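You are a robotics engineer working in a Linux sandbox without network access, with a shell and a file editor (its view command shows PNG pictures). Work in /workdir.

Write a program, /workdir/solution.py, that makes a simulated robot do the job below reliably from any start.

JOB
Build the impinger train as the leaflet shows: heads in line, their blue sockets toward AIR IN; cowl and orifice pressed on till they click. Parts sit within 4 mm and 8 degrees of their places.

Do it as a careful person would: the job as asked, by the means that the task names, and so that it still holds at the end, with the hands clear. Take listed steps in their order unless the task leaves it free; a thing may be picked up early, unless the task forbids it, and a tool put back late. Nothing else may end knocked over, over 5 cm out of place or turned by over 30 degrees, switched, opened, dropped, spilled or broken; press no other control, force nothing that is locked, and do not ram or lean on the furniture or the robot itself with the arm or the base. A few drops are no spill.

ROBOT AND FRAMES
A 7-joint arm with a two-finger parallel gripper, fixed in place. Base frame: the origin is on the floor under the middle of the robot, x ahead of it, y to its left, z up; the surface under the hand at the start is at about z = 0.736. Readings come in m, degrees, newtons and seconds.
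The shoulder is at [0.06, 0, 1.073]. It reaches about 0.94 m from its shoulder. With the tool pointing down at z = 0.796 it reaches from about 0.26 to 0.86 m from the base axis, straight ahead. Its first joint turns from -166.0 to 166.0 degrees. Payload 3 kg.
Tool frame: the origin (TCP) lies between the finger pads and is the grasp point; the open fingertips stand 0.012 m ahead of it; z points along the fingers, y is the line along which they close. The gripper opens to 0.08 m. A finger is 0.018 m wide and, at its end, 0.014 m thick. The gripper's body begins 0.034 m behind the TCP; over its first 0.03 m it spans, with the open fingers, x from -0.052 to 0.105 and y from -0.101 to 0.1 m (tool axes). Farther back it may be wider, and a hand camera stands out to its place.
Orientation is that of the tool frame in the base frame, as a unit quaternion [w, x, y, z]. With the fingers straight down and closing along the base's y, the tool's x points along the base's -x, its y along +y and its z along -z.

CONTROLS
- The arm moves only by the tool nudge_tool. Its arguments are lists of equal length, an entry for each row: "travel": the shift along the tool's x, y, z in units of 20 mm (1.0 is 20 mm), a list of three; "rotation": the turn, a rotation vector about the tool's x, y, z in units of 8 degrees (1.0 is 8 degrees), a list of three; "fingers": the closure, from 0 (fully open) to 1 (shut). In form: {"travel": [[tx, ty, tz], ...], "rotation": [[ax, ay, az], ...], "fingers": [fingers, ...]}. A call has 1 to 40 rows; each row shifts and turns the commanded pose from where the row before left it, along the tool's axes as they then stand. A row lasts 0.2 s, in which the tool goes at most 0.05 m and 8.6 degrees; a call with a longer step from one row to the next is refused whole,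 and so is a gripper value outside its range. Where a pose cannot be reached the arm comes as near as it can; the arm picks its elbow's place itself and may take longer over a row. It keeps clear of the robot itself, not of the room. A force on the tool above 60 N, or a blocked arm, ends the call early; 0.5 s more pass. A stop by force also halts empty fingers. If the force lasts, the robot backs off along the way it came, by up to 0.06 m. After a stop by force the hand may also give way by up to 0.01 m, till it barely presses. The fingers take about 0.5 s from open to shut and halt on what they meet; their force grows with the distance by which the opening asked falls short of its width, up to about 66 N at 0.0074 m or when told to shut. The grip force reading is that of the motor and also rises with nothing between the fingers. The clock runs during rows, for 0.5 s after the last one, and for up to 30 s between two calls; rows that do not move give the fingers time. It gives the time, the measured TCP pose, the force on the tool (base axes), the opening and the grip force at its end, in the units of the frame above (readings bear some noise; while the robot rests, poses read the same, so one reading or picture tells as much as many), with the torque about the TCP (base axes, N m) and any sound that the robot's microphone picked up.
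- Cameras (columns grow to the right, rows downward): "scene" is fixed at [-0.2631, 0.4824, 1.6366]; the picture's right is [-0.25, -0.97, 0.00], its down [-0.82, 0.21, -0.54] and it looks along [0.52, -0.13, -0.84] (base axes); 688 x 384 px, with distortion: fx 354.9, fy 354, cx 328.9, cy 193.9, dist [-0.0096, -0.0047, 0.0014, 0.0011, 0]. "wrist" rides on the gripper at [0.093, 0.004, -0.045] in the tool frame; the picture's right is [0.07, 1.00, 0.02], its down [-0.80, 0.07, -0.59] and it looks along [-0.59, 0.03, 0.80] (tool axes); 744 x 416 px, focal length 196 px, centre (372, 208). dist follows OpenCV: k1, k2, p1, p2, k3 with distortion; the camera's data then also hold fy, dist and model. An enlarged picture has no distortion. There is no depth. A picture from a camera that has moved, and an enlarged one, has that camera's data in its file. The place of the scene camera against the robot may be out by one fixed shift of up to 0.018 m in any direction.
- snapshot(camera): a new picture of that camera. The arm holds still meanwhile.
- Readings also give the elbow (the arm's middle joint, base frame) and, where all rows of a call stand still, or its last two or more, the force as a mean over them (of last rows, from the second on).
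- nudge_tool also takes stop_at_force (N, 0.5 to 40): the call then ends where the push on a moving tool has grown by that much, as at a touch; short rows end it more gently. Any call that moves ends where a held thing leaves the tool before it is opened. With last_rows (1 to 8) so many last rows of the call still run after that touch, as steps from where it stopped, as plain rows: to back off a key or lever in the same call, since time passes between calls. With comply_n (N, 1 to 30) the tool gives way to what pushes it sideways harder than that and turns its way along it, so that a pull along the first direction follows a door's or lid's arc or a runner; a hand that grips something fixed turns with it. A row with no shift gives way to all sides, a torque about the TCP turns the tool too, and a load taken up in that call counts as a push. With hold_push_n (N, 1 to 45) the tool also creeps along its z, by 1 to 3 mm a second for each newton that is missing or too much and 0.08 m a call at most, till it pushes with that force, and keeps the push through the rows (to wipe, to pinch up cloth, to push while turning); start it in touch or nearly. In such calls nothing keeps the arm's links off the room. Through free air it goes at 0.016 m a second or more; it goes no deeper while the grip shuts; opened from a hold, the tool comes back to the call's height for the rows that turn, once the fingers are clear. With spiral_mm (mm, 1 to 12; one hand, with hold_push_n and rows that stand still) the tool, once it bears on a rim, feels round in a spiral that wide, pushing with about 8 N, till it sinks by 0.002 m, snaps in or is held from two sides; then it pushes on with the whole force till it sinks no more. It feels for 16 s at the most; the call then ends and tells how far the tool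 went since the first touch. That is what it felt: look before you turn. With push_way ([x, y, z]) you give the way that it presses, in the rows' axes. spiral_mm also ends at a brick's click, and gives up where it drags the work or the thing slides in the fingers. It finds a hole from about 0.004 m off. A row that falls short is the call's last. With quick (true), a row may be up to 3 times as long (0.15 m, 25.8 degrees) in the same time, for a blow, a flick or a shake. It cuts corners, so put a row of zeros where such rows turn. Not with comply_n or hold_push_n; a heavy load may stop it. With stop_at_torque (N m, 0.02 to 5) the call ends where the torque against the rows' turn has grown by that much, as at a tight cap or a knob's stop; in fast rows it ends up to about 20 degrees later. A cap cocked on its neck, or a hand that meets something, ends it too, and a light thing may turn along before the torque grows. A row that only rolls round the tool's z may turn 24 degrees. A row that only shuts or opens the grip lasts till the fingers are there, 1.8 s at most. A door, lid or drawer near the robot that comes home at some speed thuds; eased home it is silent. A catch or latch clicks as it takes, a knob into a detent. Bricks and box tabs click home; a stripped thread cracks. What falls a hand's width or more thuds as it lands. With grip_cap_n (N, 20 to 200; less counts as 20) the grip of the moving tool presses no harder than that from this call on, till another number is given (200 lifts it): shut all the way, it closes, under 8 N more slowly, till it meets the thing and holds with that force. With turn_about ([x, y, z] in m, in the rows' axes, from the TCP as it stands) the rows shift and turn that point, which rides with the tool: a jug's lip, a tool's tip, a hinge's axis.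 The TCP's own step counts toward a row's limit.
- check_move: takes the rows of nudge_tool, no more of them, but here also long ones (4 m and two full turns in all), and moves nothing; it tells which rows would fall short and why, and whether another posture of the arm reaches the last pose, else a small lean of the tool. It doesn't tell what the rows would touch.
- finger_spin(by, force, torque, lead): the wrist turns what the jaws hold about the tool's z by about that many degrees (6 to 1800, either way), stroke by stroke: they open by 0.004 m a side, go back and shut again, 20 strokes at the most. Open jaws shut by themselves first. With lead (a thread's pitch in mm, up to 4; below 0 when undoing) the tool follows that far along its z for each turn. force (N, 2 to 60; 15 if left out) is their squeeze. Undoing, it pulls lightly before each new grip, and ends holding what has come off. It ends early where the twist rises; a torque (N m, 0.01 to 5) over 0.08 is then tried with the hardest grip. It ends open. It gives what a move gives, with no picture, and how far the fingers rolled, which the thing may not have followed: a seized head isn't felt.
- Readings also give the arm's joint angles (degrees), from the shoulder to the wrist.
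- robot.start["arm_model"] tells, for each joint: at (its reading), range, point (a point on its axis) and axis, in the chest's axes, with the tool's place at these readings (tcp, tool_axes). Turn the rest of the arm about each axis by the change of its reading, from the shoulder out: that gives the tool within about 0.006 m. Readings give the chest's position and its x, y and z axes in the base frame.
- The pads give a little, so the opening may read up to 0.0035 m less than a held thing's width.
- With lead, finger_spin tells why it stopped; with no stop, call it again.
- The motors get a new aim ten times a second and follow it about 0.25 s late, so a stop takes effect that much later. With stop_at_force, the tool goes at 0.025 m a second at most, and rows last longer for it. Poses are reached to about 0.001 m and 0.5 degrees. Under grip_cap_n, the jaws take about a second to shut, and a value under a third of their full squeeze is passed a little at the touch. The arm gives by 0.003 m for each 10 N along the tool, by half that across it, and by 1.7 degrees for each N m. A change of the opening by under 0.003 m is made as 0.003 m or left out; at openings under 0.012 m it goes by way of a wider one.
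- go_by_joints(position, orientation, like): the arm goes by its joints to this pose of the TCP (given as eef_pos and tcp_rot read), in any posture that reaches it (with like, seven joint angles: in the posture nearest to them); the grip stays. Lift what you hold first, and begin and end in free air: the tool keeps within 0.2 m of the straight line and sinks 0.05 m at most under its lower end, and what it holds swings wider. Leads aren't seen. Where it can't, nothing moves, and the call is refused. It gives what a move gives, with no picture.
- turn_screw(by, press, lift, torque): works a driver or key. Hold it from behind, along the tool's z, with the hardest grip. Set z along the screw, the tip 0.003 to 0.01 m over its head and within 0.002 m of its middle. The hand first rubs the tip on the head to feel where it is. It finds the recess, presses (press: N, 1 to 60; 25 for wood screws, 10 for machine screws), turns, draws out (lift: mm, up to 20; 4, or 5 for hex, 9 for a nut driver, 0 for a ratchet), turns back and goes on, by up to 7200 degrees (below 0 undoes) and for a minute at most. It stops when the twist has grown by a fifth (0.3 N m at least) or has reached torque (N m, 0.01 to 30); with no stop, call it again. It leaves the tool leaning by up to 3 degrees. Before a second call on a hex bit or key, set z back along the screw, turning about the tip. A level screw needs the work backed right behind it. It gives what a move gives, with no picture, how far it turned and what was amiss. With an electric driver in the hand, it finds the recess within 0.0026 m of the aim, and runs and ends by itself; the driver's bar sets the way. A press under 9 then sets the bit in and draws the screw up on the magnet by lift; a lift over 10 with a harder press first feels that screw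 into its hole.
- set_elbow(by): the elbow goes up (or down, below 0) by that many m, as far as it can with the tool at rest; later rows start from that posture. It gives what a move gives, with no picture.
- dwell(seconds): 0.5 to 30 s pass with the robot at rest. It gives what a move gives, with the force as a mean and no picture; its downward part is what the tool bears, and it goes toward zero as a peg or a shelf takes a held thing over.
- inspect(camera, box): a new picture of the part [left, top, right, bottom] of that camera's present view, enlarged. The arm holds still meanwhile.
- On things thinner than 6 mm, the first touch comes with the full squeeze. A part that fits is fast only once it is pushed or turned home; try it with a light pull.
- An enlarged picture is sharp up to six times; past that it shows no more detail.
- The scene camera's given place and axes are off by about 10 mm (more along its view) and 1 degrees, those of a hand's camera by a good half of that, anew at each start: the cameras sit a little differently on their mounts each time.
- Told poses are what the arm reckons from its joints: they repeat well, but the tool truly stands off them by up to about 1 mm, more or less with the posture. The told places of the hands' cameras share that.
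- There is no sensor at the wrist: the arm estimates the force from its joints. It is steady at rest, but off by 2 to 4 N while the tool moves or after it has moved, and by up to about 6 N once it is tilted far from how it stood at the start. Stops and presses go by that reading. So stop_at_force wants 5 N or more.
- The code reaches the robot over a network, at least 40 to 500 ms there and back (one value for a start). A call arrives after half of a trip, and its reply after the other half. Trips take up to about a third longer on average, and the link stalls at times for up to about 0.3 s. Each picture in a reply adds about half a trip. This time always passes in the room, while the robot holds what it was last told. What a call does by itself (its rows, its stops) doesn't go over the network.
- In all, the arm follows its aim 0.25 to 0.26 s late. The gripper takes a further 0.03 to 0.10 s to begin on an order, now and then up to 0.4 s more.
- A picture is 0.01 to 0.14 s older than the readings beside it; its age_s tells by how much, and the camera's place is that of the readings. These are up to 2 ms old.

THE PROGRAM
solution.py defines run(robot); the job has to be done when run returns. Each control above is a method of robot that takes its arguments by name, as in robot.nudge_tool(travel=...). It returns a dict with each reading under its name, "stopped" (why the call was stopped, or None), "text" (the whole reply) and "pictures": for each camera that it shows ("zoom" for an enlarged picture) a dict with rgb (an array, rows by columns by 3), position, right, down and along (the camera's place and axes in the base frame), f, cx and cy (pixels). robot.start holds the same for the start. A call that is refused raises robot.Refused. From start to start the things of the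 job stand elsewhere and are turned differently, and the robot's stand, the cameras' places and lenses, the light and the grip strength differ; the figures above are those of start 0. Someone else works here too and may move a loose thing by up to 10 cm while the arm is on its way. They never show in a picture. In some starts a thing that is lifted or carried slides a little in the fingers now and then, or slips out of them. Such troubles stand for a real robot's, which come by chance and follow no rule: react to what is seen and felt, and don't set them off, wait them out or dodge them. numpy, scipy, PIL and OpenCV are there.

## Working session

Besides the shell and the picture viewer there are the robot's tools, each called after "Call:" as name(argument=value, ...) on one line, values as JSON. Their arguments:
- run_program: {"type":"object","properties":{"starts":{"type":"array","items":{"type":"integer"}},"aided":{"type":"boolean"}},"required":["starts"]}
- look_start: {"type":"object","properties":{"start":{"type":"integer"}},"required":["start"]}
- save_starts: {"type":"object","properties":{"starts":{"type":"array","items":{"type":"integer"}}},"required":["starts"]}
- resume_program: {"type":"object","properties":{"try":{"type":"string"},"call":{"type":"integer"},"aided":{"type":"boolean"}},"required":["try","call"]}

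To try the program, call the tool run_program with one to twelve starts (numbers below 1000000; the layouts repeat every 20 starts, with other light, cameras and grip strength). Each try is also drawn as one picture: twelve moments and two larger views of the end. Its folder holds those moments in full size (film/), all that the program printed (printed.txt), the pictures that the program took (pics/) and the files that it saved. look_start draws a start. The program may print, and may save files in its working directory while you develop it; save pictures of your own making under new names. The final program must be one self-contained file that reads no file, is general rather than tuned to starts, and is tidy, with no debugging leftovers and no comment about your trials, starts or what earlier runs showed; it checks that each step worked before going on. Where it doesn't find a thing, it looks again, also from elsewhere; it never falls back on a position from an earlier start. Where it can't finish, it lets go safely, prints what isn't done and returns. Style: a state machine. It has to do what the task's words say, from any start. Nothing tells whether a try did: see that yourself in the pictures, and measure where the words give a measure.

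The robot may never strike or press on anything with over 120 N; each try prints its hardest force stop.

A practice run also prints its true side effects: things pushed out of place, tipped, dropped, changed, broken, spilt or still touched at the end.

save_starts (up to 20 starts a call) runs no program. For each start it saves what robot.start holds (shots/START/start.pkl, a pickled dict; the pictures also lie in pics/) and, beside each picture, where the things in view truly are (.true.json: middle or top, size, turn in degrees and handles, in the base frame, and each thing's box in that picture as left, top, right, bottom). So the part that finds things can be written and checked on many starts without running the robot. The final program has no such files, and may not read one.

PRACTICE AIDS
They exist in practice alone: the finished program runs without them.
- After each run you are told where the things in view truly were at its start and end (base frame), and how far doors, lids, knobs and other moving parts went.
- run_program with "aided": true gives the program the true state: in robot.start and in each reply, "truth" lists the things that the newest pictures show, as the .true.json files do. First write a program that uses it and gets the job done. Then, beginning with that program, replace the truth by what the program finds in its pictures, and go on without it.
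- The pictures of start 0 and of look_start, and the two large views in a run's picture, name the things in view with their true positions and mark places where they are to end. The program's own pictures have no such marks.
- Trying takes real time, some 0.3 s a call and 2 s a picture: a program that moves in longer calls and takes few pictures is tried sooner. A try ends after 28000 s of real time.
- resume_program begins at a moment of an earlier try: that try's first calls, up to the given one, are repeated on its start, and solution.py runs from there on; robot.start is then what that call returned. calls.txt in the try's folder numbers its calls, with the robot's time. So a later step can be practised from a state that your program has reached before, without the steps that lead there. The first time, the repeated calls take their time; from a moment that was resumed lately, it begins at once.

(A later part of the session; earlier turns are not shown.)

```bash
cd /workdir && cat dev/p8_job.py
```

```text
# ---------------------------------------------------------------- handling one part

FEASIBLE = 900  # the merit of a tool pose that is within reach and clear of things,
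TIGHT = 750     # and of one that may graze them


class Handler:
    """Plans and makes the moves and looks that the states are made of."""

    def __init__(self, robot):
        self.arm = Arm(robot)
        self.bench = Bench()
        self.views = []         # recent close pictures of one thing
        self.wanted = None      # the part of the train that is being fitted,
        self.source = None      # the part that is picked up for it,
        self.gripped = None     # its pose in the tool's frame when the fingers shut,
        self.held = None        # and as last seen, for as long as it is in them
        self.unloaded = 0.0     # the force that is read when nothing is touched

    @property
    def carried(self):
        """Pose of the held part in the base frame."""
        return self.arm.tool @ self.held

    @property
    def askew(self):
        """Whether the part is held so that the hand has to lean far over to set it upright."""
        return self.held.tilt < 148

    @property
    def hover(self):
        """From the wanted part's seat to where it hangs clear above its socket."""
        return ((self.wanted.kind.length - self.wanted.kind.proud) * self.bench.scale + 0.016) * UP

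    def grip_of(self, held):
        """Which of its kind's grips the part is taken by, when it is held like this; 0 is the usual one."""
        depth = -held.inverse().p[2] / self.bench.scale
        return np.argmin([abs(depth - other) for other, _ in self.wanted.kind.grips])

    def span(self, held):
        """The part's width between the fingers, when it is held like this."""
        kind, grip = self.wanted.kind, self.grip_of(held)
        lengthwise = kind is HEAD and grip == 0 and abs(held.R[1, 0]) > 0.7
        return (2 * kind.radius if lengthwise else kind.grips[grip][1]) * self.bench.scale

    def holds(self):
        """Whether the part is in the fingers, if only by a narrower place to which it has slid."""
        return bool(self.held) and self.span(self.held) / 2 < self.arm.width < self.span(self.held) + 3 * MM

    def hang(self, tool):
        """How far the hand, or what it holds, reaches below the tool's origin."""
        lowest = self.arm.lowest(tool, 0.04)
        if self.held:
            lowest = min(lowest, self.bench.skin(self.wanted.kind.shape, tool @ self.held)[:, 2].min())
        return tool.p[2] - lowest

    def offset(self):
        """From the held part's plug to where that belongs."""
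        plug = self.wanted.kind.plug
        return self.bench.at_depth(self.bench.seat(self.wanted), plug) - self.bench.at_depth(self.carried, plug)

    # -- planning

    def merit(self, tool, opening, obstacles):
        """How good a tool pose is: within reach, then clear of things, then easy on the wrist."""
        room = self.arm.clearance(tool, opening, obstacles) / MM
        in_reach = reachable(tool) and reachable(tool.shifted(0.11 * UP))
        return 800 * in_reach + 200 * (room > 0) + min(room, 12) + 5 * min(room, 0) - abs(polar(tool)[3] - 10) / 60

    def placing(self, held):
        """Merit and tool pose of the best way to bring a part, held like this, to its seat."""
        kind, seat = self.wanted.kind, self.bench.seat(self.wanted)
        obstacles = self.bench.obstacles(but=[self.source, self.wanted] + self.wanted.hosts)
        options = []
        for twist in range(0, 360, 180 if kind is LINK else 15):
            tool = Pose.upright(seat.p, seat.yaw + twist) @ held.inverse()
            merit = self.merit(tool, self.span(held) + SLACK, obstacles)
            options.append((merit + 50 * (kind is HEAD and twist == 0), tool))
        return best(options)

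    def grasps(self, part):
        """Tool poses for taking a part; the hand leans only for a stray one, or where it could not reach otherwise."""
        kind, scale = part.kind, self.bench.scale
        pose = part.pose if part.stray else Pose.upright(part.pose.p, part.pose.yaw)
        floor = self.bench.floor(part)
        spins = range(0, 360, {HEAD: 90, LINK: 180}.get(kind, 10))
        pinches = [Pose.upright(-kind.grip_depth * scale * UP, spin) for spin in spins]
        if pose.tilt > 65:
            pinches += [Pose.upright(-depth * scale * UP, spin)
                        for depth, _ in kind.spare_grips for spin in range(0, 360, 12)]
        if kind is LINK and pose.tilt > 30:
            pinches += [Pose(-23 * scale * UP, turn([0, -along, 0])) @ Pose.upright([20.5 * scale, 0, 0], spin)
                        for along in range(0, 181, 30) for spin in (90, 270)]
        leans = range(-180, 180, 5) if part.stray else range(-30, 31, 5) if apart(pose.p, SHOULDER) > 0.77 else [0]
        for pinch, lean in product(pinches, leans):
            tool = Pose(part.pose.out(pinch.p), pose.R @ pinch.R @ tool_axes(0, lean))
            _, pitch, roll = tool_angles(tool.R)
            lift = max(floor + 0.5 * MM - self.arm.lowest(tool, self.span(tool.inverse() @ pose)), 0)
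            if not part.stray or (abs(pitch) < 62 and abs(roll) < 40 and lift < 12 * MM):
                failures = sum(tool.angle_to(other) < 25 for other in part.tried)
                yield tool.shifted(lift * UP), abs(lean) / (1 + 4 * part.stray) + abs(roll) + lift / MM + 40 * failures

    def grasp(self):
        """Merit and tool pose of the best grasp of the source: if possible, one that can go straight to the seat."""
        obstacles = self.bench.surroundings(self.source)
        skin = self.bench.skin(self.source.kind.shape, self.source.pose)
        options = []
        for tool, awkwardness in self.grasps(self.source):
            held = tool.inverse() @ self.source.pose
            far_ends = skin[np.linalg.norm(skin - tool.p, axis=1) > 0.036]
            merit = self.merit(tool, self.span(held) + SLACK, np.vstack([obstacles, far_ends]))
            awkwardness += 36 + 4 * self.grip_of(held) if self.grip_of(held) else self.span(held) / MM
            options.append((merit - awkwardness, merit, tool, held))
        if not options:
            raise Halted("no way to take it")
        feasible = [option for option in options if option[1] > FEASIBLE] or [best(options)]
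        shortlist = sorted(feasible, key=lambda option: -option[0])[:None if self.source.stray else 4]
        return best((2 * ease + self.prospect(held), merit, tool) for ease, merit, tool, held in shortlist)[1:]

    def prospect(self, held):
        """Merit of seating a part that is held like this; nil by a spare grip, or if the hand would lean too far."""
        return 0.0 if self.grip_of(held) or held.tilt < 127 or abs(held.R[1, 2]) > 0.3 else self.placing(held)[0]

    def vantage(self, tool):
        """A tool pose over the wanted part; for a link, turned so that the camera sees it from the side."""
        if self.wanted.kind is not LINK:
            return tool
        side = -60 if polar(tool)[3] > 45 else 60
        turned = Pose(tool.p, turn(side * UP) @ tool.R)
        return turned if self.arm.clearance(turned, self.arm.opening, self.bench.obstacles()) > 0.015 else \
            turned.shifted(0.12 * UP)

    # -- moving

    def travel(self, goal):
        """Up, across over everything that stands on the bench, and down to the goal."""
        arm, bench = self.arm, self.bench
        stops = [arm.aim, goal]
        if min(arm.aim.tilt, goal.tilt) < 155 and arm.aim.angle_to(goal) > 20:
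            stops[1:1] = [Pose(pose.p, tool_axes(tool_angles(pose.R)[0])) for pose in stops]
        hang = max(self.hang(pose) for pose in route(*stops))
        tallest = max([bench.top + HEAD.stored * bench.scale] + [part.pose.p[2] for part in bench.built + bench.loose])
        for z in np.arange(0, 0.24, 0.02) + tallest + hang + 0.025:
            high = [drawn_in(Pose(at_height(pose.p, max(z, pose.p[2])), pose.R)) for pose in stops]
            if z > bench.top + 0.4 or min(arm.clearance(pose.shifted((0.012 - hang) * UP * k), 0.04, bench.leaflet)
                                          for pose in route(*high) for k in (0, 1)) > 0.02:
                break
        self.descend(*high, goal)

    def descend(self, *stops):
        """Goes by the stops; where a part has strayed, the last way down is slow and ends at a touch."""
        if not (self.source and self.source.stray):
            return self.arm.move(*stops)
        self.arm.move(*stops[:-1] or [self.arm.aim])
        if self.arm.feel(stops[-1].p - self.arm.aim.p, 5 * MM, 12.0):
            raise Halted("touched something on the way down")

    def bear(self, miss, done, most):
        """Presses down till done() or with the most force (N), then eases off; miss() is what to make up sideways."""
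        arm, push = self.arm, 0.0
        while not done() and push < most and miss()[2] < 7 * MM:
            arm.shift(at_height(0.6 * miss(), -MM), 2 * MM)
            push = arm.force[2] - self.unloaded
        for _ in range(20):
            if push > 3:
                arm.shift(at_height(0.6 * miss(), np.clip(push / 8, 1, 2) * MM), 3 * MM)
                push = (arm.force[2] - self.unloaded) * (miss()[2] > -1.5 * MM or not done())

    def let_go(self):
        """Opens, wide where the pads could catch on the orifice's barb, and backs off."""
        self.arm.grip(self.span(self.held) + (0.036 if self.wanted.kind is ORIFICE else SLACK))
        self.held = None
        if self.arm.aim.tilt < 148:
            self.arm.shift(at_height(-0.02 * self.arm.aim.R[:, 2], 0), 4 * MM)
        self.arm.shift(0.03 * UP, 5 * MM)

    def put_down(self, tool):
        """Lowers the held part till it touches, about at this tool pose, and lets it go; gives its pose."""
        drop = (self.wanted.kind.length - self.wanted.kind.bare) * self.bench.scale + 0.02
        self.travel(tool.shifted(drop * UP))
        self.arm.feel(-(drop + 0.012) * UP, 3 * MM, 7.0)
        pose = self.carried
        self.let_go()
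        return pose

    def rise(self):
        high = Pose(at_height(self.arm.aim.p, SURVEY_HEIGHT), self.arm.aim.R)
        self.arm.move(high, Pose(high.p, tool_axes(tool_angles(high.R)[0])))

    # -- looking

    def see(self, part, reach):
        """Takes a close picture of a part and updates its pose; tells whether it was within reach (mm)."""
        view = self.arm.look(self.bench.skin(self.bench.showing(part), part.pose), (reach + 6) * MM)
        self.views = self.views + [view] if part.kind is LINK else [view]
        return self.bench.refit(part, self.views, reach)

    def examine(self, part):
        """Looks at a part from three sides and updates its whole pose; tells whether it was there."""
        points = self.bench.skin(self.bench.showing(part), part.pose)
        middle = points.mean(0)
        views = []
        for twist in (-65, 0, 65):
            axes, height = tool_axes(azimuth(middle) + twist), self.bench.top + 0.36 - middle[2]
            self.travel(drawn_in(self.arm.watching(middle, height, 15 + abs(twist) / 4, axes)))
            views.append(self.arm.look(points, 0.02))
        return self.bench.resolve(part, views)

    def see_held(self, knocked=False):
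        """Measures how the part lies in the fingers: as gripped, slid or, most likely after a knock, swung."""
        kind, scale = self.wanted.kind, self.bench.scale
        view = self.arm.look(self.bench.skin(kind.shape, self.carried), 0.012)
        options = []
        for doubt, rolls, pitches, slides in (
                (0.0, [0], [0], np.zeros(3)),
                (0.04, range(-4, 5, 2), [0], np.mgrid[0:1, -1:2, -4:kind.grip_depth + 12]),
                (0.05 if knocked else 0.25, range(-4, 5, 2), range(-15, 16, 3), np.mgrid[-3:4, -1:2, -4:13])):
            guesses = [view.tool @ Pose(np.zeros(3), turn([roll, pitch, 0])) @ self.gripped
                       for roll, pitch in product(rolls, pitches)]
            shifts = slides.reshape(3, -1).T * MM @ view.tool.R.T
            guess, _ = best_match(view, kind.shape, guesses, scale, shifts, 0.7 * MM)
            pose, score = fit([view], kind.shape, guess, scale, [0.3, 0.7, 1, 3, 0.3, 2], 1.5, view.tool)
            options.append((score - doubt, pose))
        score, pose = best(options)
        if score > kind.least / 2:
            self.held = view.tool.inverse() @ pose

    def see_sockets(self, reach):
        """Adds a picture of what takes the part to the views, and updates the seat from all of them."""
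        hosts = self.wanted.hosts
        points = np.vstack([self.bench.skin(self.bench.showing(host), host.pose) for host in hosts])
        self.views.append(self.arm.look(points, 0.012))
        covers = [(self.wanted.kind.shape, self.wanted.pose or self.carried)]
        return all([self.bench.refit(host, self.views, reach, covers) for host in hosts])

    def see_heads_in_line(self):
        """Tells whether the heads that the wanted part was plugged into have stayed in line."""
        if self.wanted.hosts[0].kind is not HEAD:
            return True
        self.views = []
        self.see_sockets(2)
        return not any(self.bench.out_of_line(head) for head in self.wanted.hosts)


# ---------------------------------------------------------------- the job

class Builder(Handler):
    """The state machine: each state is a method that returns the next one."""
    PATIENCE = 12  # how often a state may be entered for one part
    NUDGES = ((0, 0), (0, 0), (2, 0), (-2, 0), (0, 2), (0, -2), (4, 0), (-4, 0), (2, 2), (-2, -2), (2, -2), (-2, 2))

    def __init__(self, robot):
        super().__init__(robot)
        self.mishaps = (Halted, robot.Refused)
        self.visits = Counter()
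        self.sweep = []         # pictures of the whole bench, taken since anything was last handled
        self.last_seen = None   # where the wanted part was last known to be
        self.felt_home = False  # whether it was felt to reach its seat

    def run(self):
        state = self.survey
        while state:
            self.visits[state, self.wanted] += 1
            if self.tries(state) > self.PATIENCE:
                return self.give_up(state)
            try:
                state = state()
            except self.mishaps:
                state = self.recover

    def tries(self, state):
        return self.visits[state, self.wanted]

    @property
    def knocked(self):
        """Whether the held part may well have swung: it was taken out of place, or has just met a rim."""
        return bool(self.source.stray or self.source.sockets) != bool(self.tries(self.insert) % 2)

    # -- getting to know the bench

    def survey(self):
        """Sweeps the camera over the bench, on another ring each time."""
        arm = self.arm
        radius, first = ((0.40, 95), (0.58, 100), (0.33, 108))[(self.tries(self.survey) - 1) % 3]
        angles = np.linspace(first, 55 - first, max(int(radius / 0.066), 6))
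        self.rise()
< truncated lines 289-348 >
...till there."""
        arm, bench, source = self.arm, self.bench, self.source
        over_top = (source.kind.radius if source.stray else source.kind.grip_depth) * bench.scale * UP
        arm.opening = arm.FULL_OPENING * 0.7
        self.views, self.sweep = [], []
        lookout = None if source.stray else self.vantage(self.grasp()[1].shifted(over_top + 0.08 * UP))
        if lookout and arm.clearance(lookout, arm.opening, bench.obstacles()) > 5 * MM:
            self.travel(lookout)
            there = self.see(source, 16)
        else:
            lookout, there = None, self.examine(source) and (source.sockets or bench.room_for(source))
        if not there:
            bench.loose.remove(source)
            bench.mistaken.append(source)
            return self.survey
        merit, grasp = self.grasp()
        self.gripped, self.last_seen = grasp.inverse() @ source.pose, source.pose.p
        if source.stray and (merit < FEASIBLE or len(source.tried) > 1) and self.tries(self.drag) < 4:
            return self.drag
        arm.opening = self.span(self.gripped) + SLACK
        (arm.move if lookout and source.kind is not LINK else self.travel)(grasp.shifted(over_top + 0.07 * UP))
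        self.descend(grasp.shifted(over_top + 0.024 * UP))
        return self.pick if self.see(source, 5) or source.stray or self.tries(self.approach) % 3 == 0 else self.approach

    def drag(self):
        """Draws a stray part that the hand has no room to take into the open, with the shut fingertips on it."""
        arm, bench, source = self.arm, self.bench, self.source
        skin, obstacles = bench.skin(source.kind.shape, source.pose), bench.surroundings(source)
        crest = skin[np.argmax(skin[:, 2] - 0.15 * apart(skin, skin.mean(0)))]
        room = KDTree(obstacles[:, :2])
        options = []
        for way in 0.024 * spokes(16):
            gain = sum(min(room.query((skin + share * way)[:, :2])[0].min(), 0.06) for share in (0.2, 0.5, 1)) / MM
            for yaw, pitch in product(range(0, 360, 30), (0, 25)):
                tool = Pose(crest, tool_axes(yaw, pitch)) @ Pose(-12 * MM * UP)
                merit = min(self.merit(pose, 0.0, obstacles) for pose in (tool, tool.shifted(way)))
                options.append((gain + merit - pitch / 5, tool, way))
        _, tool, way = best(options)
        arm.opening = 0.0
        self.travel(tool.shifted(0.015 * UP))
        arm.feel(-0.02 * UP, 1.5 * MM, 6.0)
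        arm.shift(way - 0.5 * MM * UP, 3 * MM)
        arm.shift(0.02 * UP, 4 * MM)
        return self.survey

    def pick(self):
        """Feels its way down round the part and grips it; the opening tells whether it has it."""
        arm, source = self.arm, self.source
        goal = (source.pose @ self.gripped.inverse()).p
        to_floor = goal[2] - self.hang(arm.tool) < self.bench.floor(source) + 2 * MM
        source.tried.append(arm.tool)
        arm.shift(at_height(goal - arm.tool.p, -6 * MM), 3 * MM)
        if arm.feel(goal - arm.tool.p - to_floor * 6 * MM * UP, 1.5 * MM if to_floor else 3 * MM):
            if arm.tool.p[2] - goal[2] > 3 * MM:
                return self.recover
            arm.shift(0.5 * MM * UP, MM)
        arm.grip(0.0)
        self.held = self.gripped = arm.tool.inverse() @ source.pose
        if not self.holds():
            self.held = None
            return self.recover
        self.bench.loose.remove(source)
        return self.lift

    def lift(self):
        """Draws the part straight out of its rack."""
        kind, pose = self.wanted.kind, self.source.pose
        way = pose.R[:, 2] if 15 < pose.tilt < 65 else UP
        self.arm.shift(((kind.length - kind.bare) * self.bench.scale + 0.015) * way, 6 * MM)
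        return self.carry if self.holds() else self.recover

    def set_aside(self):
        """Lays a stray part where there is room to take it with the hand leaning toward its top."""
        bench, kind = self.bench, self.wanted.kind
        obstacles = bench.obstacles()
        room = KDTree(obstacles[:, :2])
        pitch = min(range(-15, 61, 5), key=lambda pitch: abs((Pose(UP, tool_axes(0, pitch)) @ self.held).tilt - 90))
        options = []
        for place, yaw in product(bench.ground, range(0, 360, 20)):
            tool = Pose(place, tool_axes(yaw, pitch))
            tool = tool.shifted(place - bench.at_depth(tool @ self.held, kind.length / 2))
            merit = min(room.query(bench.skin(kind.shape, tool @ self.held)[::4, :2])[0].min() / MM, 50)
            if merit > 25:
                tool.p[2] = bench.top + self.hang(tool)
                laid = tool @ self.held
                leaning = Pose(bench.at_depth(laid, kind.grip_depth), tool_axes(bearing(laid.R[:, 2]), 50))
                merit += 3 * sum(self.merit(pose, self.span(self.held) + SLACK, obstacles) for pose in (tool, leaning))
                options.append((merit, tool))
        if not options:
            raise Halted("no room to lay it down")
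        pose = self.put_down(best(options)[1])
        bench.loose.append(Part(kind, pose, stray=True))
        self.last_seen = pose.p
        return self.choose

    # -- seating it

    def carry(self):
        """Brings the part to the train, and looks steeply down on its socket."""
        arm, bench = self.arm, self.bench
        if self.source.stray and self.prospect(self.gripped) < (TIGHT if self.tries(self.set_aside) > 1 else FEASIBLE):
            return self.set_aside
        tool = self.placing(self.held)[1]
        if self.askew:
            if self.wanted.hosts[0].kind in WOBBLY:
                self.examine(self.wanted.hosts[0])
            self.travel(self.placing(self.held)[1].shifted(self.hover))
            return self.align
        mouth = bench.at_depth(bench.seat(self.wanted), self.wanted.kind.proud)
        tallest = max(part.pose.p[2] for part in [bench.block] + bench.built + bench.loose
                      if apart(part.pose.p, mouth) < 0.17)
        height = max((tool.R @ arm.camera.p)[2] + self.hang(tool) + tallest + 0.025 - mouth[2], 0.09)
        extent = 0.07 if self.wanted.kind is LINK else 0.03
        lean = max(np.degrees(np.arctan(arm.near_edge(tool.R) + extent / height)), 12.0)
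        self.travel(arm.watching(mouth, height, lean, tool.R))
        if not self.holds():
            return self.recover
        self.views = []
        self.see_held(self.knocked)
        return self.align if self.see_sockets(8) or self.see(bench.block, 3) else self.survey

    def align(self):
        """Hangs the part plumb over its socket, and measures both once more."""
        kind = self.wanted.kind
        for _ in range(3):
            seat = self.bench.seat(self.wanted)
            if kind in (HEAD, LINK):
                tool = self.placing(self.held)[1].shifted(self.hover)
            else:
                tool = Pose.upright(seat.p + self.hover, self.carried.yaw) @ self.held.inverse()
            self.arm.move(Pose(at_height(tool.p, max(tool.p[2], self.arm.aim.p[2])), tool.R), tool)
            if not self.holds():
                return self.recover
            planned = self.held
            self.see_held(self.knocked)
            if np.linalg.norm(planned.R[:, 2] - self.held.R[:, 2]) < np.radians(1.2):
                break
        return self.insert if self.askew or self.see_sockets(3) or self.tries(self.align) > 1 else self.carry

    def insert(self):
        """Lowers the part till it touches; if that is on the rim, it tries again, later a little to each side."""
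        arm, kind, scale = self.arm, self.wanted.kind, self.bench.scale
        entry = (kind.plug - kind.proud) * scale
        forward, sideways = self.NUDGES[(self.tries(self.insert) - 1) % len(self.NUDGES)]
        aside = turn(tool_angles(arm.aim.R)[0] * UP) @ [forward, sideways, 0] * MM
        self.unloaded, arm.heard = arm.force[2], ""
        touched = any(arm.feel(self.offset() + aside + (entry + gap * MM) * UP, 3 * MM) for gap in (10, 5, 1.5))
        for height, step in ((entry - 4 * MM, MM), (3 * MM, 3 * MM), (-6 * MM, MM)):
            way = self.offset()[2] + height
            touched = touched or (way < 0 and arm.feel(way * UP, step, 7.0))
        if not self.holds():
            return self.recover
        if "snap" in arm.heard or (touched and self.offset()[2] > -min(entry - 3.5 * MM, 0.62 * entry)):
            return self.press
        arm.shift(max((self.offset() + self.hover)[2], 0.005) * UP, 4 * MM)
        return self.carry

    def press(self):
        """Pushes the part the rest of the way: gently if it sticks, firmly if it has to click."""
        part = self.wanted
        if part.kind in CLICKING and self.held.tilt > 145:
            if part.hosts[0].pose.tilt > 2.5:
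                self.bench.stand_up(part)
            self.bear(self.offset, lambda: "snap" in self.arm.heard, 48)
        else:
            self.bear(self.offset, lambda: self.offset()[2] > -2 * MM, 14)
        part.clicked = "snap" in self.arm.heard
        return self.release

    def release(self):
        part = self.wanted
        self.felt_home = part.clicked or abs(self.offset()[2]) < 2.5 * MM
        part.pose = Pose.upright(self.bench.seat(part).p, self.carried.yaw)
        self.let_go()
        return self.verify

    def verify(self):
        """Looks whether the part stayed in its seat; in doubt, from three more sides."""
        arm, bench, part = self.arm, self.bench, self.wanted
        expected, self.last_seen, self.views = part.pose, part.pose.p, []
        hand_upright = arm.aim.tilt > 158
        if hand_upright:
            arm.opening = arm.FULL_OPENING * 0.7
            arm.move(self.vantage(arm.aim.shifted(0.05 * UP)))
        if not (hand_upright and self.see(part, 6) and bench.seated(part) and part.pose.tilt < 3.5):
            part.pose = expected
            seen = self.examine(part)
            if not seen and part.kind in CLICKING and not self.examine(part.hosts[0]):
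                part.pose = part.hosts[0].pose = None
                return self.choose
            if not (bench.seated(part) if seen else self.felt_home) and not part.clicked:
                bench.loose += [Part(part.kind, part.pose, part.sockets)] if seen else []
                part.pose = None
                return self.choose if seen else self.survey
        leaning = part.kind in WOBBLY + CLICKING and part.pose.tilt > 3.5
        if (leaning or not self.see_heads_in_line()) and self.tries(self.straighten) < 3:
            return self.straighten
        if part.kind in CLICKING and not part.clicked and self.tries(self.push_home) < 2:
            return self.push_home
        return self.choose

    def straighten(self):
        """Pinches a part where it ought to stand, which sets it upright and turns its heads into line."""
        arm, bench, part = self.arm, self.bench, self.wanted
        leaning = part.pose.tilt > 2 and part.kind is not LINK
        yaw = bearing(part.pose.R[:, 2]) + 90 if leaning else bench.block.pose.yaw
        bench.stand_up(part)
        arm.opening, obstacles = part.kind.grip_width * bench.scale + 0.04, bench.obstacles(but=[part])
        tools = {side: Pose(bench.at_depth(part.pose, part.kind.grip_depth), tool_axes(yaw + side))
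                 for side in range(0, 360, 180 if part.kind is LINK else 30)}
        _, tool = best((self.merit(tool, arm.opening, obstacles) - abs(wrap(side, 180)), tool)
                       for side, tool in tools.items())
        self.travel(tool.shifted(0.04 * UP))
        arm.feel(tool.p - arm.tool.p, 3 * MM)
        for gap in (24, 18, 12, 6, 0):
            arm.grip(part.kind.grip_width * bench.scale + gap * MM)
        arm.grip(arm.opening + 0.036)
        arm.shift(0.03 * UP, 5 * MM)
        return self.verify

    def push_home(self):
        """Presses with the fingertips on a part that has not clicked yet."""
        arm, part = self.arm, self.wanted
        tool = self.placing(Pose(12 * MM * UP, TOOL_DOWN))[1]
        arm.opening = max(part.kind.grip_width * self.bench.scale - 18 * MM, 0.0)
        self.travel(tool.shifted(0.02 * UP))
        arm.shift(at_height(tool.p - arm.tool.p, -0.01), 3 * MM)
        self.unloaded, arm.heard = arm.force[2], ""
        arm.feel(tool.p - arm.tool.p - 3 * MM * UP, MM, 7.0)
        self.bear(lambda: tool.p - arm.tool.p, lambda: "snap" in arm.heard, 50)
        part.clicked = "snap" in arm.heard
        arm.shift(0.012 * UP, 4 * MM)
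        return self.verify

    # -- mishaps and the end

    def recover(self):
        """Backs off after a touch or a slip; a part that is lost is looked for, first in its seat if that is near."""
        arm, bench = self.arm, self.bench
        if self.holds():
            arm.move(arm.aim.shifted(0.02 * UP))
            return self.carry
        lost, self.held = self.held and self.carried, None
        self.last_seen = lost.p if lost else self.last_seen
        arm.grip(max(arm.opening, arm.width + 8 * MM))
        arm.move(arm.aim.shifted(0.04 * UP))
        if lost and apart(lost.p, bench.seat(self.wanted).p) < 0.015:
            self.wanted.pose, self.felt_home = Pose.upright(bench.seat(self.wanted).p, lost.yaw), False
        if self.wanted and self.wanted.pose:
            return self.verify
        return self.choose if self.source in bench.loose else self.survey

    def inspect(self):
        """Lets the train settle, then checks that its links are still in and its two wobbly ends upright."""
        bench = self.bench
        self.rise()
        self.arm.rest(5)
        for part in bench.train:
            self.wanted, self.felt_home, host, expected = part, part.clicked, part.hosts[0], part.pose
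            if part.kind is LINK and not (self.examine(part) and bench.seated(part)):
                part.pose = expected
                return self.verify
            if part.kind in CLICKING:
                if not self.examine(host):
                    return self.verify
                if np.radians(host.pose.tilt) * host.kind.length > 2.7 and self.tries(self.straighten) < 4:
                    part.pose = host.pose @ Pose(part.kind.proud * bench.scale * UP)
                    return self.straighten
        return self.finish

    def finish(self):
        self.rise()
        silent = [part.kind.name for part in self.bench.train if part.kind in CLICKING and not part.clicked]
        print(f"Not done: no click from the {' and the '.join(silent)}." if silent else "The impinger train is built.")

    def give_up(self, state):
        """Puts a held part back where it came from, clears the hand and tells what is left."""
        for step in (lambda: self.holds() and self.put_down(self.source.pose @ self.held.inverse()), self.rise):
            with suppress(*self.mishaps):
                step()
        left = ", ".join(part.kind.name for part in self.bench.missing) or "the last check"
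        print(f"Not done: {left}. The step '{state.__name__}' kept failing.")


def run(robot):
    Builder(robot).run()
```

```bash
cd /workdir && sed -n 284,352p dev/p8_job.py
```

```text
        """Sweeps the camera over the bench, on another ring each time."""
        arm = self.arm
        radius, first = ((0.40, 95), (0.58, 100), (0.33, 108))[(self.tries(self.survey) - 1) % 3]
        angles = np.linspace(first, 55 - first, max(int(radius / 0.066), 6))
        self.rise()
        arm.opening = arm.opening if self.held else arm.FULL_OPENING
        self.sweep = self.sweep[-16:]
        for angle in angles if azimuth(arm.aim.p) > 27 else angles[::-1]:
            arm.move(from_polar(angle, radius, SURVEY_HEIGHT))
            self.sweep += arm.look_ahead()
        return self.take_stock if self.bench.block.pose else self.measure_block

    def measure_block(self):
        """Looks at the block from all round: that gives its place, the kit's size and the camera's true mount."""
        arm, bench = self.arm, self.bench
        spotted = spot_block(self.sweep, BENCH_HEIGHT + BLOCK.length * MM, 0.6)
        if not spotted:
            return self.survey
        pose, scale = spotted
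        views = []
        for twist, height, lean, pitch in ((-90, .33, 30, 0), (-90, .28, -15, 30), (0, .36, 20, 0), (0, .26, 20, 0),
                                           (90, .33, 30, 0), (90, .28, -15, 30), (180, .32, 12, 5)):
            arm.move(arm.watching(pose.p, height, lean, tool_axes(azimuth(pose.p) + twist, pitch)))
            views.append(arm.look(pose.out(BLOCK_SHAPE.skin * scale), 0.025))
        result = calibrate(views, pose, scale)
        if not result:
            self.sweep = []
            return self.survey
        arm.correction, bench.block.pose, bench.scale = result
        for view in self.sweep:
            view.correct(arm.correction)
        return self.take_stock

    def take_stock(self):
        """Finds the leaflet, the block and the loose parts in the survey's pictures."""
        bench = self.bench
        if not len(bench.leaflet):
            bench.leaflet = spot_leaflet(self.sweep, bench.top)
        if self.wanted:
            bench.follow_block(self.sweep[-12:])
        if self.held:
            return self.carry
        lost, rounds = self.wanted and self.wanted.kind, self.tries(self.survey)
        strays = bench.strays(self.sweep, lost, self.last_seen, 0.2 * rounds) if lost else ()
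        return self.choose if bench.spot_loose(self.sweep, lost, strays) or rounds >= 3 else self.survey

    # -- fetching a part

    def choose(self):
        """Takes the leaflet's next part, and for it a stray one, or else the one nearest the block."""
        bench = self.bench
        if not bench.missing:
            return self.inspect
        if bench.missing[0].clicked:  # it went astray and came back with the part that it is on
            self.wanted = bench.missing[0]
            self.wanted.pose = bench.seat(self.wanted)
            return self.verify
        self.source = min((part for part in bench.loose if part.kind is bench.missing[0].kind),
                          key=lambda part: apart(part.pose.p, bench.block.pose.p) - part.stray, default=None)
        if self.wanted is not bench.missing[0]:
            self.wanted, self.last_seen = bench.missing[0], (self.source or bench.block).pose.p
        return self.approach if self.source else self.survey

    def approach(self):
        """Comes down over the part in two stages, and looks at each whether it is still there."""
        arm, bench, source = self.arm, self.bench, self.source
        over_top = (source.kind.radius if source.stray else source.kind.grip_depth) * bench.scale * UP
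        arm.opening = arm.FULL_OPENING * 0.7
        self.views, self.sweep = [], []
```

```bash
cd /workdir && cat dev/p7_bench.py dev/p6_kit.py
```

```text
# ---------------------------------------------------------------- what is known of the bench

WORK_AREA = at_height(SHOULDER, 0) + level_grid(0.9, 0.9, 2.5 * MM)
WORK_AREA = WORK_AREA[(np.abs(apart(WORK_AREA, SHOULDER) - 0.56) < 0.34) & (WORK_AREA[:, 0] > -0.25)]


class Bench:
    """Where things are, as last seen."""

    def __init__(self):
        self.block = Part(BLOCK)
        self.train = plan_train(self.block)
        self.loose = []
        self.mistaken = []      # parts that a closer look did not bear out
        self.scale = None
        self.leaflet = np.zeros((0, 3))
        self.racks = np.zeros((0, 3))
        self.ground = ()        # places where there is sure to be bench, because things have stood round them

    @property
    def top(self):
        return self.block.pose.p[2] - BLOCK.length * self.scale

    @property
    def built(self):
        return [part for part in self.train if part.pose]

    @property
    def missing(self):
        return [part for part in self.train if not part.pose]

    def at_depth(self, pose, depth):
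        return pose.out(-depth * self.scale * UP)

    def skin(self, shape, pose):
        return pose.out(shape.skin * self.scale)

    def floor(self, part):
        return self.skin(part.kind.shape, part.pose)[:, 2].min()

    def showing(self, part):
        """The piece of a part's shape that stands out of its socket or rack."""
        if part.stray:
            return part.kind.shape
        if part.sockets:
            return part.kind.shape.above(-4 if part.kind is BOTTLE else -part.kind.proud)
        return part.kind.shape.above(-part.kind.bare)

    def obstacles(self, but=()):
        skins = [self.skin(part.kind.shape, part.pose) for part in self.built + self.loose if part not in but]
        return np.vstack([self.leaflet, self.racks, self.block.pose.out(BLOCK_TOP * self.scale)] + skins)

    def surroundings(self, part):
        """The obstacles round a part, filled in down to the level on which it rests."""
        tops = self.obstacles(but=[part])
        near = tops[apart(tops, part.pose.p) < 0.13][::2]
        points = np.vstack([tops] + [near - drop * UP for drop in (0.012, 0.024, 0.036) if part.stray])
        return points[points[:, 2] > self.floor(part) + 3 * MM]

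    def covers(self, part):
        """What may stand in front of a part."""
        reach = 0.2 if part is self.block else 0.1
        return [(other.kind.shape, other.pose) for other in self.built + self.loose
                if other is not part and apart(other.pose.p, part.pose.p) < reach]

    def seat(self, part):
        """The pose in which a part of the train belongs."""
        mouths = [host.pose.out([x * self.scale, 0, 0]) for host, x in part.sockets]
        yaw = bearing(mouths[1] - mouths[0]) if len(mouths) > 1 else self.block.pose.yaw
        return Pose.upright(np.mean(mouths, 0) + part.kind.proud * self.scale * UP, yaw)

    def seated(self, part):
        """Whether a part of the train, as last seen, is down in its socket and turned as it should be."""
        kind, seat = part.kind, self.seat(part)
        depth = LINK_SPAN if kind is LINK else kind.proud
        gap = np.linalg.norm(self.at_depth(part.pose, depth) - self.at_depth(seat, depth))
        turned = kind in (HEAD, LINK) and abs(wrap(part.pose.yaw - seat.yaw, kind.period)) > 4.5
        return gap < 3 * MM and not turned and (part.pose.tilt < 5 or kind not in (BOTTLE, HEAD))

    def plumbed(self, part):
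        """A part's pose, set upright about the place where its socket holds it."""
        depth = part.kind.plug - 7
        return Pose.upright(self.at_depth(part.pose, depth) + depth * self.scale * UP, part.pose.yaw)

    def out_of_line(self, head):
        return abs(wrap(head.pose.yaw - self.block.pose.yaw)) > 4.5

    def stand_up(self, part):
        """Notes that a part of the train has been set upright and in line, and with it what gives way under it."""
        for host in part.hosts:
            if host.kind is HEAD:
                host.pose = Pose.upright(host.pose.p, self.block.pose.yaw)
            elif host.kind in WOBBLY:
                self.stand_up(host)
        if part.pose:
            part.pose = Pose.upright(self.seat(part).p, self.seat(part).yaw if part.kind is LINK else part.pose.yaw)

    def follow_block(self, views):
        """If the block has been moved, moves what is known of it and of the train along."""
        spotted = spot_block(views, self.block.pose.p[2], 0.35)
        if spotted and abs(spotted[1] / self.scale - 1) < 0.03:
            change = spotted[0] @ self.block.pose.inverse()
            corners = self.skin(BLOCK_SHAPE, self.block.pose)
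            if apart(change.out(corners), corners).max() > 5 * MM:
                for part in [self.block] + self.built:
                    part.pose = change @ part.pose

    def sightings(self, views, kind, shape, attitude, height, area, count):
        """Likely (pose, likeness) of a part in an attitude, with its tinted spot so high above the area's points."""
        spots = area * [1, 1, 0] + (self.top + height * self.scale) * UP
        reach = (15 if kind in (HEAD, CASSETTE, COWL) else 2) * self.scale
        spots = spots[sum(view.tinted_near(kind.tint, spots, reach) for view in views) > 1]
        period = (kind.period or 1) if abs(attitude[2, 2]) > 0.9 else 360
        postures = [Pose(np.zeros(3), turn(yaw * UP) @ attitude) @ Pose(kind.tint_depth * self.scale * UP)
                    for yaw in np.arange(0, period, 12)]
        return search(views, shape, postures, spots, self.scale, count)

    def strays(self, views, kind, near, reach):
        """Likely (likeness, part) of a part that has come to rest anyhow, within reach of a point."""
        area = WORK_AREA[apart(WORK_AREA, near) < reach]
        for tilt, spin, ledge in kind.rests:
            attitude = turn([0, tilt, 0]) @ turn(spin * UP)
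            height = ledge - ((kind.shape.skin + kind.tint_depth * UP) @ attitude[2]).min()
            for pose, score in self.sightings(views, kind, kind.shape, attitude, height, area, 6):
                if score > 0.3:
                    yield score - (0.18 if kind is BOTTLE else 0.05), Part(kind, pose, stray=True)

    def spot_loose(self, views, lost=None, strays=()):
        """Finds the parts that are still to be fitted; tells whether all were. Only a lost kind is not remembered."""
        needed = Counter(part.kind for part in self.missing)
        candidates = list(strays) + [(0.5, part) for part in self.loose if part.kind is not lost]
        for kind, count in needed.items():
            found = self.sightings(views, kind, kind.shape.above(-kind.bare), np.eye(3), kind.stored - kind.tint_depth,
                                   WORK_AREA, count + 8)
            least = 0.35 if kind is ORIFICE else 0.42
            candidates += [(score, Part(kind, pose)) for pose, score in found if score > least]
        self.loose = []
        for _, part in sorted(candidates, key=lambda candidate: -candidate[0]):
            if needed[part.kind] and self.room_for(part) and not self.ruled_out(part):
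                needed[part.kind] -= 1
                self.loose.append(part)
        kept = [part for part in self.loose if not part.stray]
        self.ground = max(self.ground, between([part.pose.p for part in kept + [self.block]], 0.04), key=len)
        self.racks = np.vstack([self.racks] + [
            self.at_depth(part.pose, part.kind.bare) + radius * self.scale * spokes(radius)
            for part in kept if part.kind is not BOTTLE for radius in (12, 24, 36)])
        return not any(needed.values())

    def coincide(self, part, other):
        """Whether two sightings of a kind are of one thing; a bottle that stands looks much like one that lies."""
        top, foot = (other.pose.into(self.at_depth(part.pose, depth)) / self.scale for depth in (8, BOTTLE.length - 8))
        return apart(other.pose.p, part.pose.p) < 20 * MM or part.kind is BOTTLE and BOTTLE_SHAPE.hides(top[None], foot)

    def room_for(self, part):
        """Whether a sighting is clear of the things that are known already."""
        others = [other for other in self.loose + self.built if other is not part]
        if any(other.kind is part.kind and self.coincide(part, other) for other in others):
            return False
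        taken = np.vstack([self.leaflet] + [np.vstack([other.pose.p, self.skin(other.kind.shape, other.pose)])
                                            for other in others if other.kind is part.kind or not other.stray])
        gaps = (taken - self.at_depth(part.pose, part.kind.tint_depth)) * [1, 1, part.stray]
        return np.linalg.norm(gaps, axis=1).min(initial=1) > (6 if part.stray else 12) * self.scale

    def ruled_out(self, part):
        """Whether closer looks have twice failed to find this sighting."""
        return sum(other.kind is part.kind and np.linalg.norm(other.pose.p - part.pose.p) < 10 * MM
                   and abs(other.pose.tilt - part.pose.tilt) < 5 for other in self.mistaken) > (not part.stray)

    def refit(self, part, views, reach, covers=()):
        """Updates a part's pose, at its height and within reach (mm) of the old one; tells whether it was there."""
        least = 0.35 if covers else part.kind.least
        shape, covers = self.showing(part), self.covers(part) + list(covers)
        wobbly = not part.stray and (part.kind in WOBBLY or bool(part.sockets) and part.kind in CLICKING)
        foot = Pose(self.at_depth(part.pose, part.kind.plug - 7))
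        rest = foot.inverse() @ (part.pose if part.stray else self.plumbed(part))
        leans = level_grid(8, 8, 4) if wobbly else np.zeros((1, 3))
        twists = (-12, 0, 12) if part.kind in (HEAD, ORIFICE) else (0,)
        guesses = [foot @ Pose(np.zeros(3), turn(lean + twist * UP)) @ rest for lean in leans for twist in twists]
        grain = max(reach / 12, 0.6)
        guess, _ = best_match(views[-1], shape, guesses, self.scale, level_grid(reach, reach, grain) * MM,
                              0.7 * grain * MM, covers)
        lean = 3 if wobbly else 0 if part.kind is BLOCK else 0.2
        pose, score = fit_either(views, shape, part.pose, guess, self.scale,
                                 [3, 3, 0.1, lean, lean, 4 * bool(part.kind.period or part.stray)], foot, covers)
        if score > least:
            part.pose = pose
        return score > least

    def resolve(self, part, views):
        """Fits a part's whole pose to views from several sides; tells whether it was there."""
        shape, covers = self.showing(part), self.covers(part)
        swings = [np.mgrid[-1:2, -1:2, -1:2].reshape(3, -1).T * [10, 10, 5]]
        if part.stray:
            swings += [np.arange(15, 360, 15)[:, None] * axis for axis in (UP, part.pose.R[:, 2])]
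            swings += [level_grid(45, 45, 15)]
        pose, score = part.pose, -1.0
        for _ in range(4):
            start, middle = pose, Pose(pose.out(shape.skin.mean(0) * self.scale))
            guesses = [[middle @ Pose(np.zeros(3), turn(swing)) @ middle.inverse() @ start for swing in group]
                       for group in swings]
            for guess in [start] + [g for group in guesses for g in likeliest(views, shape, group, self.scale, covers)]:
                fitted, likeness = fit(views, shape, guess, self.scale, [2, 2, 2, 4, 4, 4], 2.5, middle, covers)
                if likeness > score + 0.02:
                    pose, score = fitted, likeness
            if score > 0.7 or pose is start:
                break
        if score > part.kind.least + 0.04:
            part.pose = pose
        return part.pose is pose


# ---------------------------------------------------------------- the kit

def rests(*attitudes):
    """Each (tilt, turn about its axis) of a part that lies about, on the bench, on the holder and on the block."""
    return tuple((tilt, spin, ledge) for tilt, spin in attitudes for ledge in (0, 18, 42))


LEANING_IN_STAND = tuple((53, spin, 65) for spin in range(0, 360, 30))


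@dataclass(frozen=True, eq=False)
class Kind:
    """A sort of part, in nominal mm; depths count down from its top."""
    name: str
    shape: Shape
    tint: str             # the colour that gives it away,
    tint_depth: float     # and where that is
    radius: float         # how far it reaches out from its axis
    length: float
    stored: float         # height of its top over the bench where it is kept,
    bare: float           # and how much of it shows there
    proud: float          # how much of it stands out of the part that takes it
    plug: float           # depth of the end that has to fit
    grip_depth: float
    grip_width: float
    least: float          # the likeness from which a close look at it is believed
    period: float = 0.0   # the turn after which it looks the same; 0 if it is round
    rests: tuple = rests((0, 0), (90, 0), (180, 0))
    spare_grips: tuple = ()  # (depth, width) of the other places by which one that lies about can be taken

    @property
    def grips(self):
        return ((self.grip_depth, self.grip_width),) + self.spare_grips


BOTTLE = Kind("bottle", BOTTLE_SHAPE, "pale", 48, 18, 96, 96, 96, 61.5, 96, 7, 30, 0.35,
              rests=rests((0, 0), (90, 0)), spare_grips=((42, 36), (62, 36), (82, 36)))
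HEAD = Kind("head", HEAD_SHAPE, "red", 7, 21, 120, 132, 36, 36, 54, 14, 17, 0.55, period=360,
            rests=rests((0, 0), (79, 0), (90, 90), (79, 180), (90, 270)) + LEANING_IN_STAND,
            spare_grips=((48, 22), (70, 6.4), (100, 6.4)))
LINK = Kind("link", LINK_SHAPE, "amber", 4, 25, 47.7, 51.7, 33.7, 33.7, 47.7, 2, 8, 0.45, period=180,
            rests=rests((0, 0), (90, 90)))
TUBE = Kind("drying tube", TUBE_SHAPE, "red", 5, 10, 77, 81, 63, 63, 77, 9, 20, 0.55,
            spare_grips=((40, 20), (70, 8)))
CASSETTE = Kind("cassette", CASSETTE_SHAPE, "blue", 14, 15, 49, 53, 35, 35, 49, 13, 29, 0.55, spare_grips=((44, 8),))
ORIFICE = Kind("orifice", ORIFICE_SHAPE, "amber", 18, 8, 35, 44, 26, 26, 35, 0, 8, 0.42, period=60,
               spare_grips=((24, 14),))
COWL = Kind("cowl", COWL_SHAPE, "blue", 7, 15, 30, 48, 30, 23, 30, 9, 30, 0.55)
BLOCK = Kind("cooling block", BLOCK_SHAPE, "pale", 0, 42, 42, 42, 42, 42, 0, 0, 0, 0.45, period=360)
CLICKING = (COWL, ORIFICE)
WOBBLY = (TUBE, CASSETTE)


@dataclass(eq=False)
class Part:
    """A part and its pose. One of the train has its sockets, as (part, x), and a pose once it is in."""
    kind: Kind
    pose: Pose = None
    sockets: list = field(default_factory=list)
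    stray: bool = False     # neither in the train nor where it is kept
    clicked: bool = False
    tried: list = field(default_factory=list)  # the grasps that have been tried on it

    @property
    def hosts(self):
        return [host for host, _ in self.sockets]


def plan_train(block):
    """The parts of the train in the leaflet's order."""
    bottles = [Part(BOTTLE, sockets=[(block, x)]) for x in WELLS]
    heads = [Part(HEAD, sockets=[(bottle, 0.0)]) for bottle in bottles]
    links = [Part(LINK, sockets=[(a, SOCKET), (b, -SOCKET)]) for a, b in zip(heads, heads[1:])]
    tube = Part(TUBE, sockets=[(heads[-1], SOCKET)])
    cassette = Part(CASSETTE, sockets=[(heads[0], -SOCKET)])
    ends = [tube, cassette, Part(COWL, sockets=[(cassette, 0.0)]), Part(ORIFICE, sockets=[(tube, 0.0)])]
    return bottles[::-1] + heads[::-1] + links + ends
```

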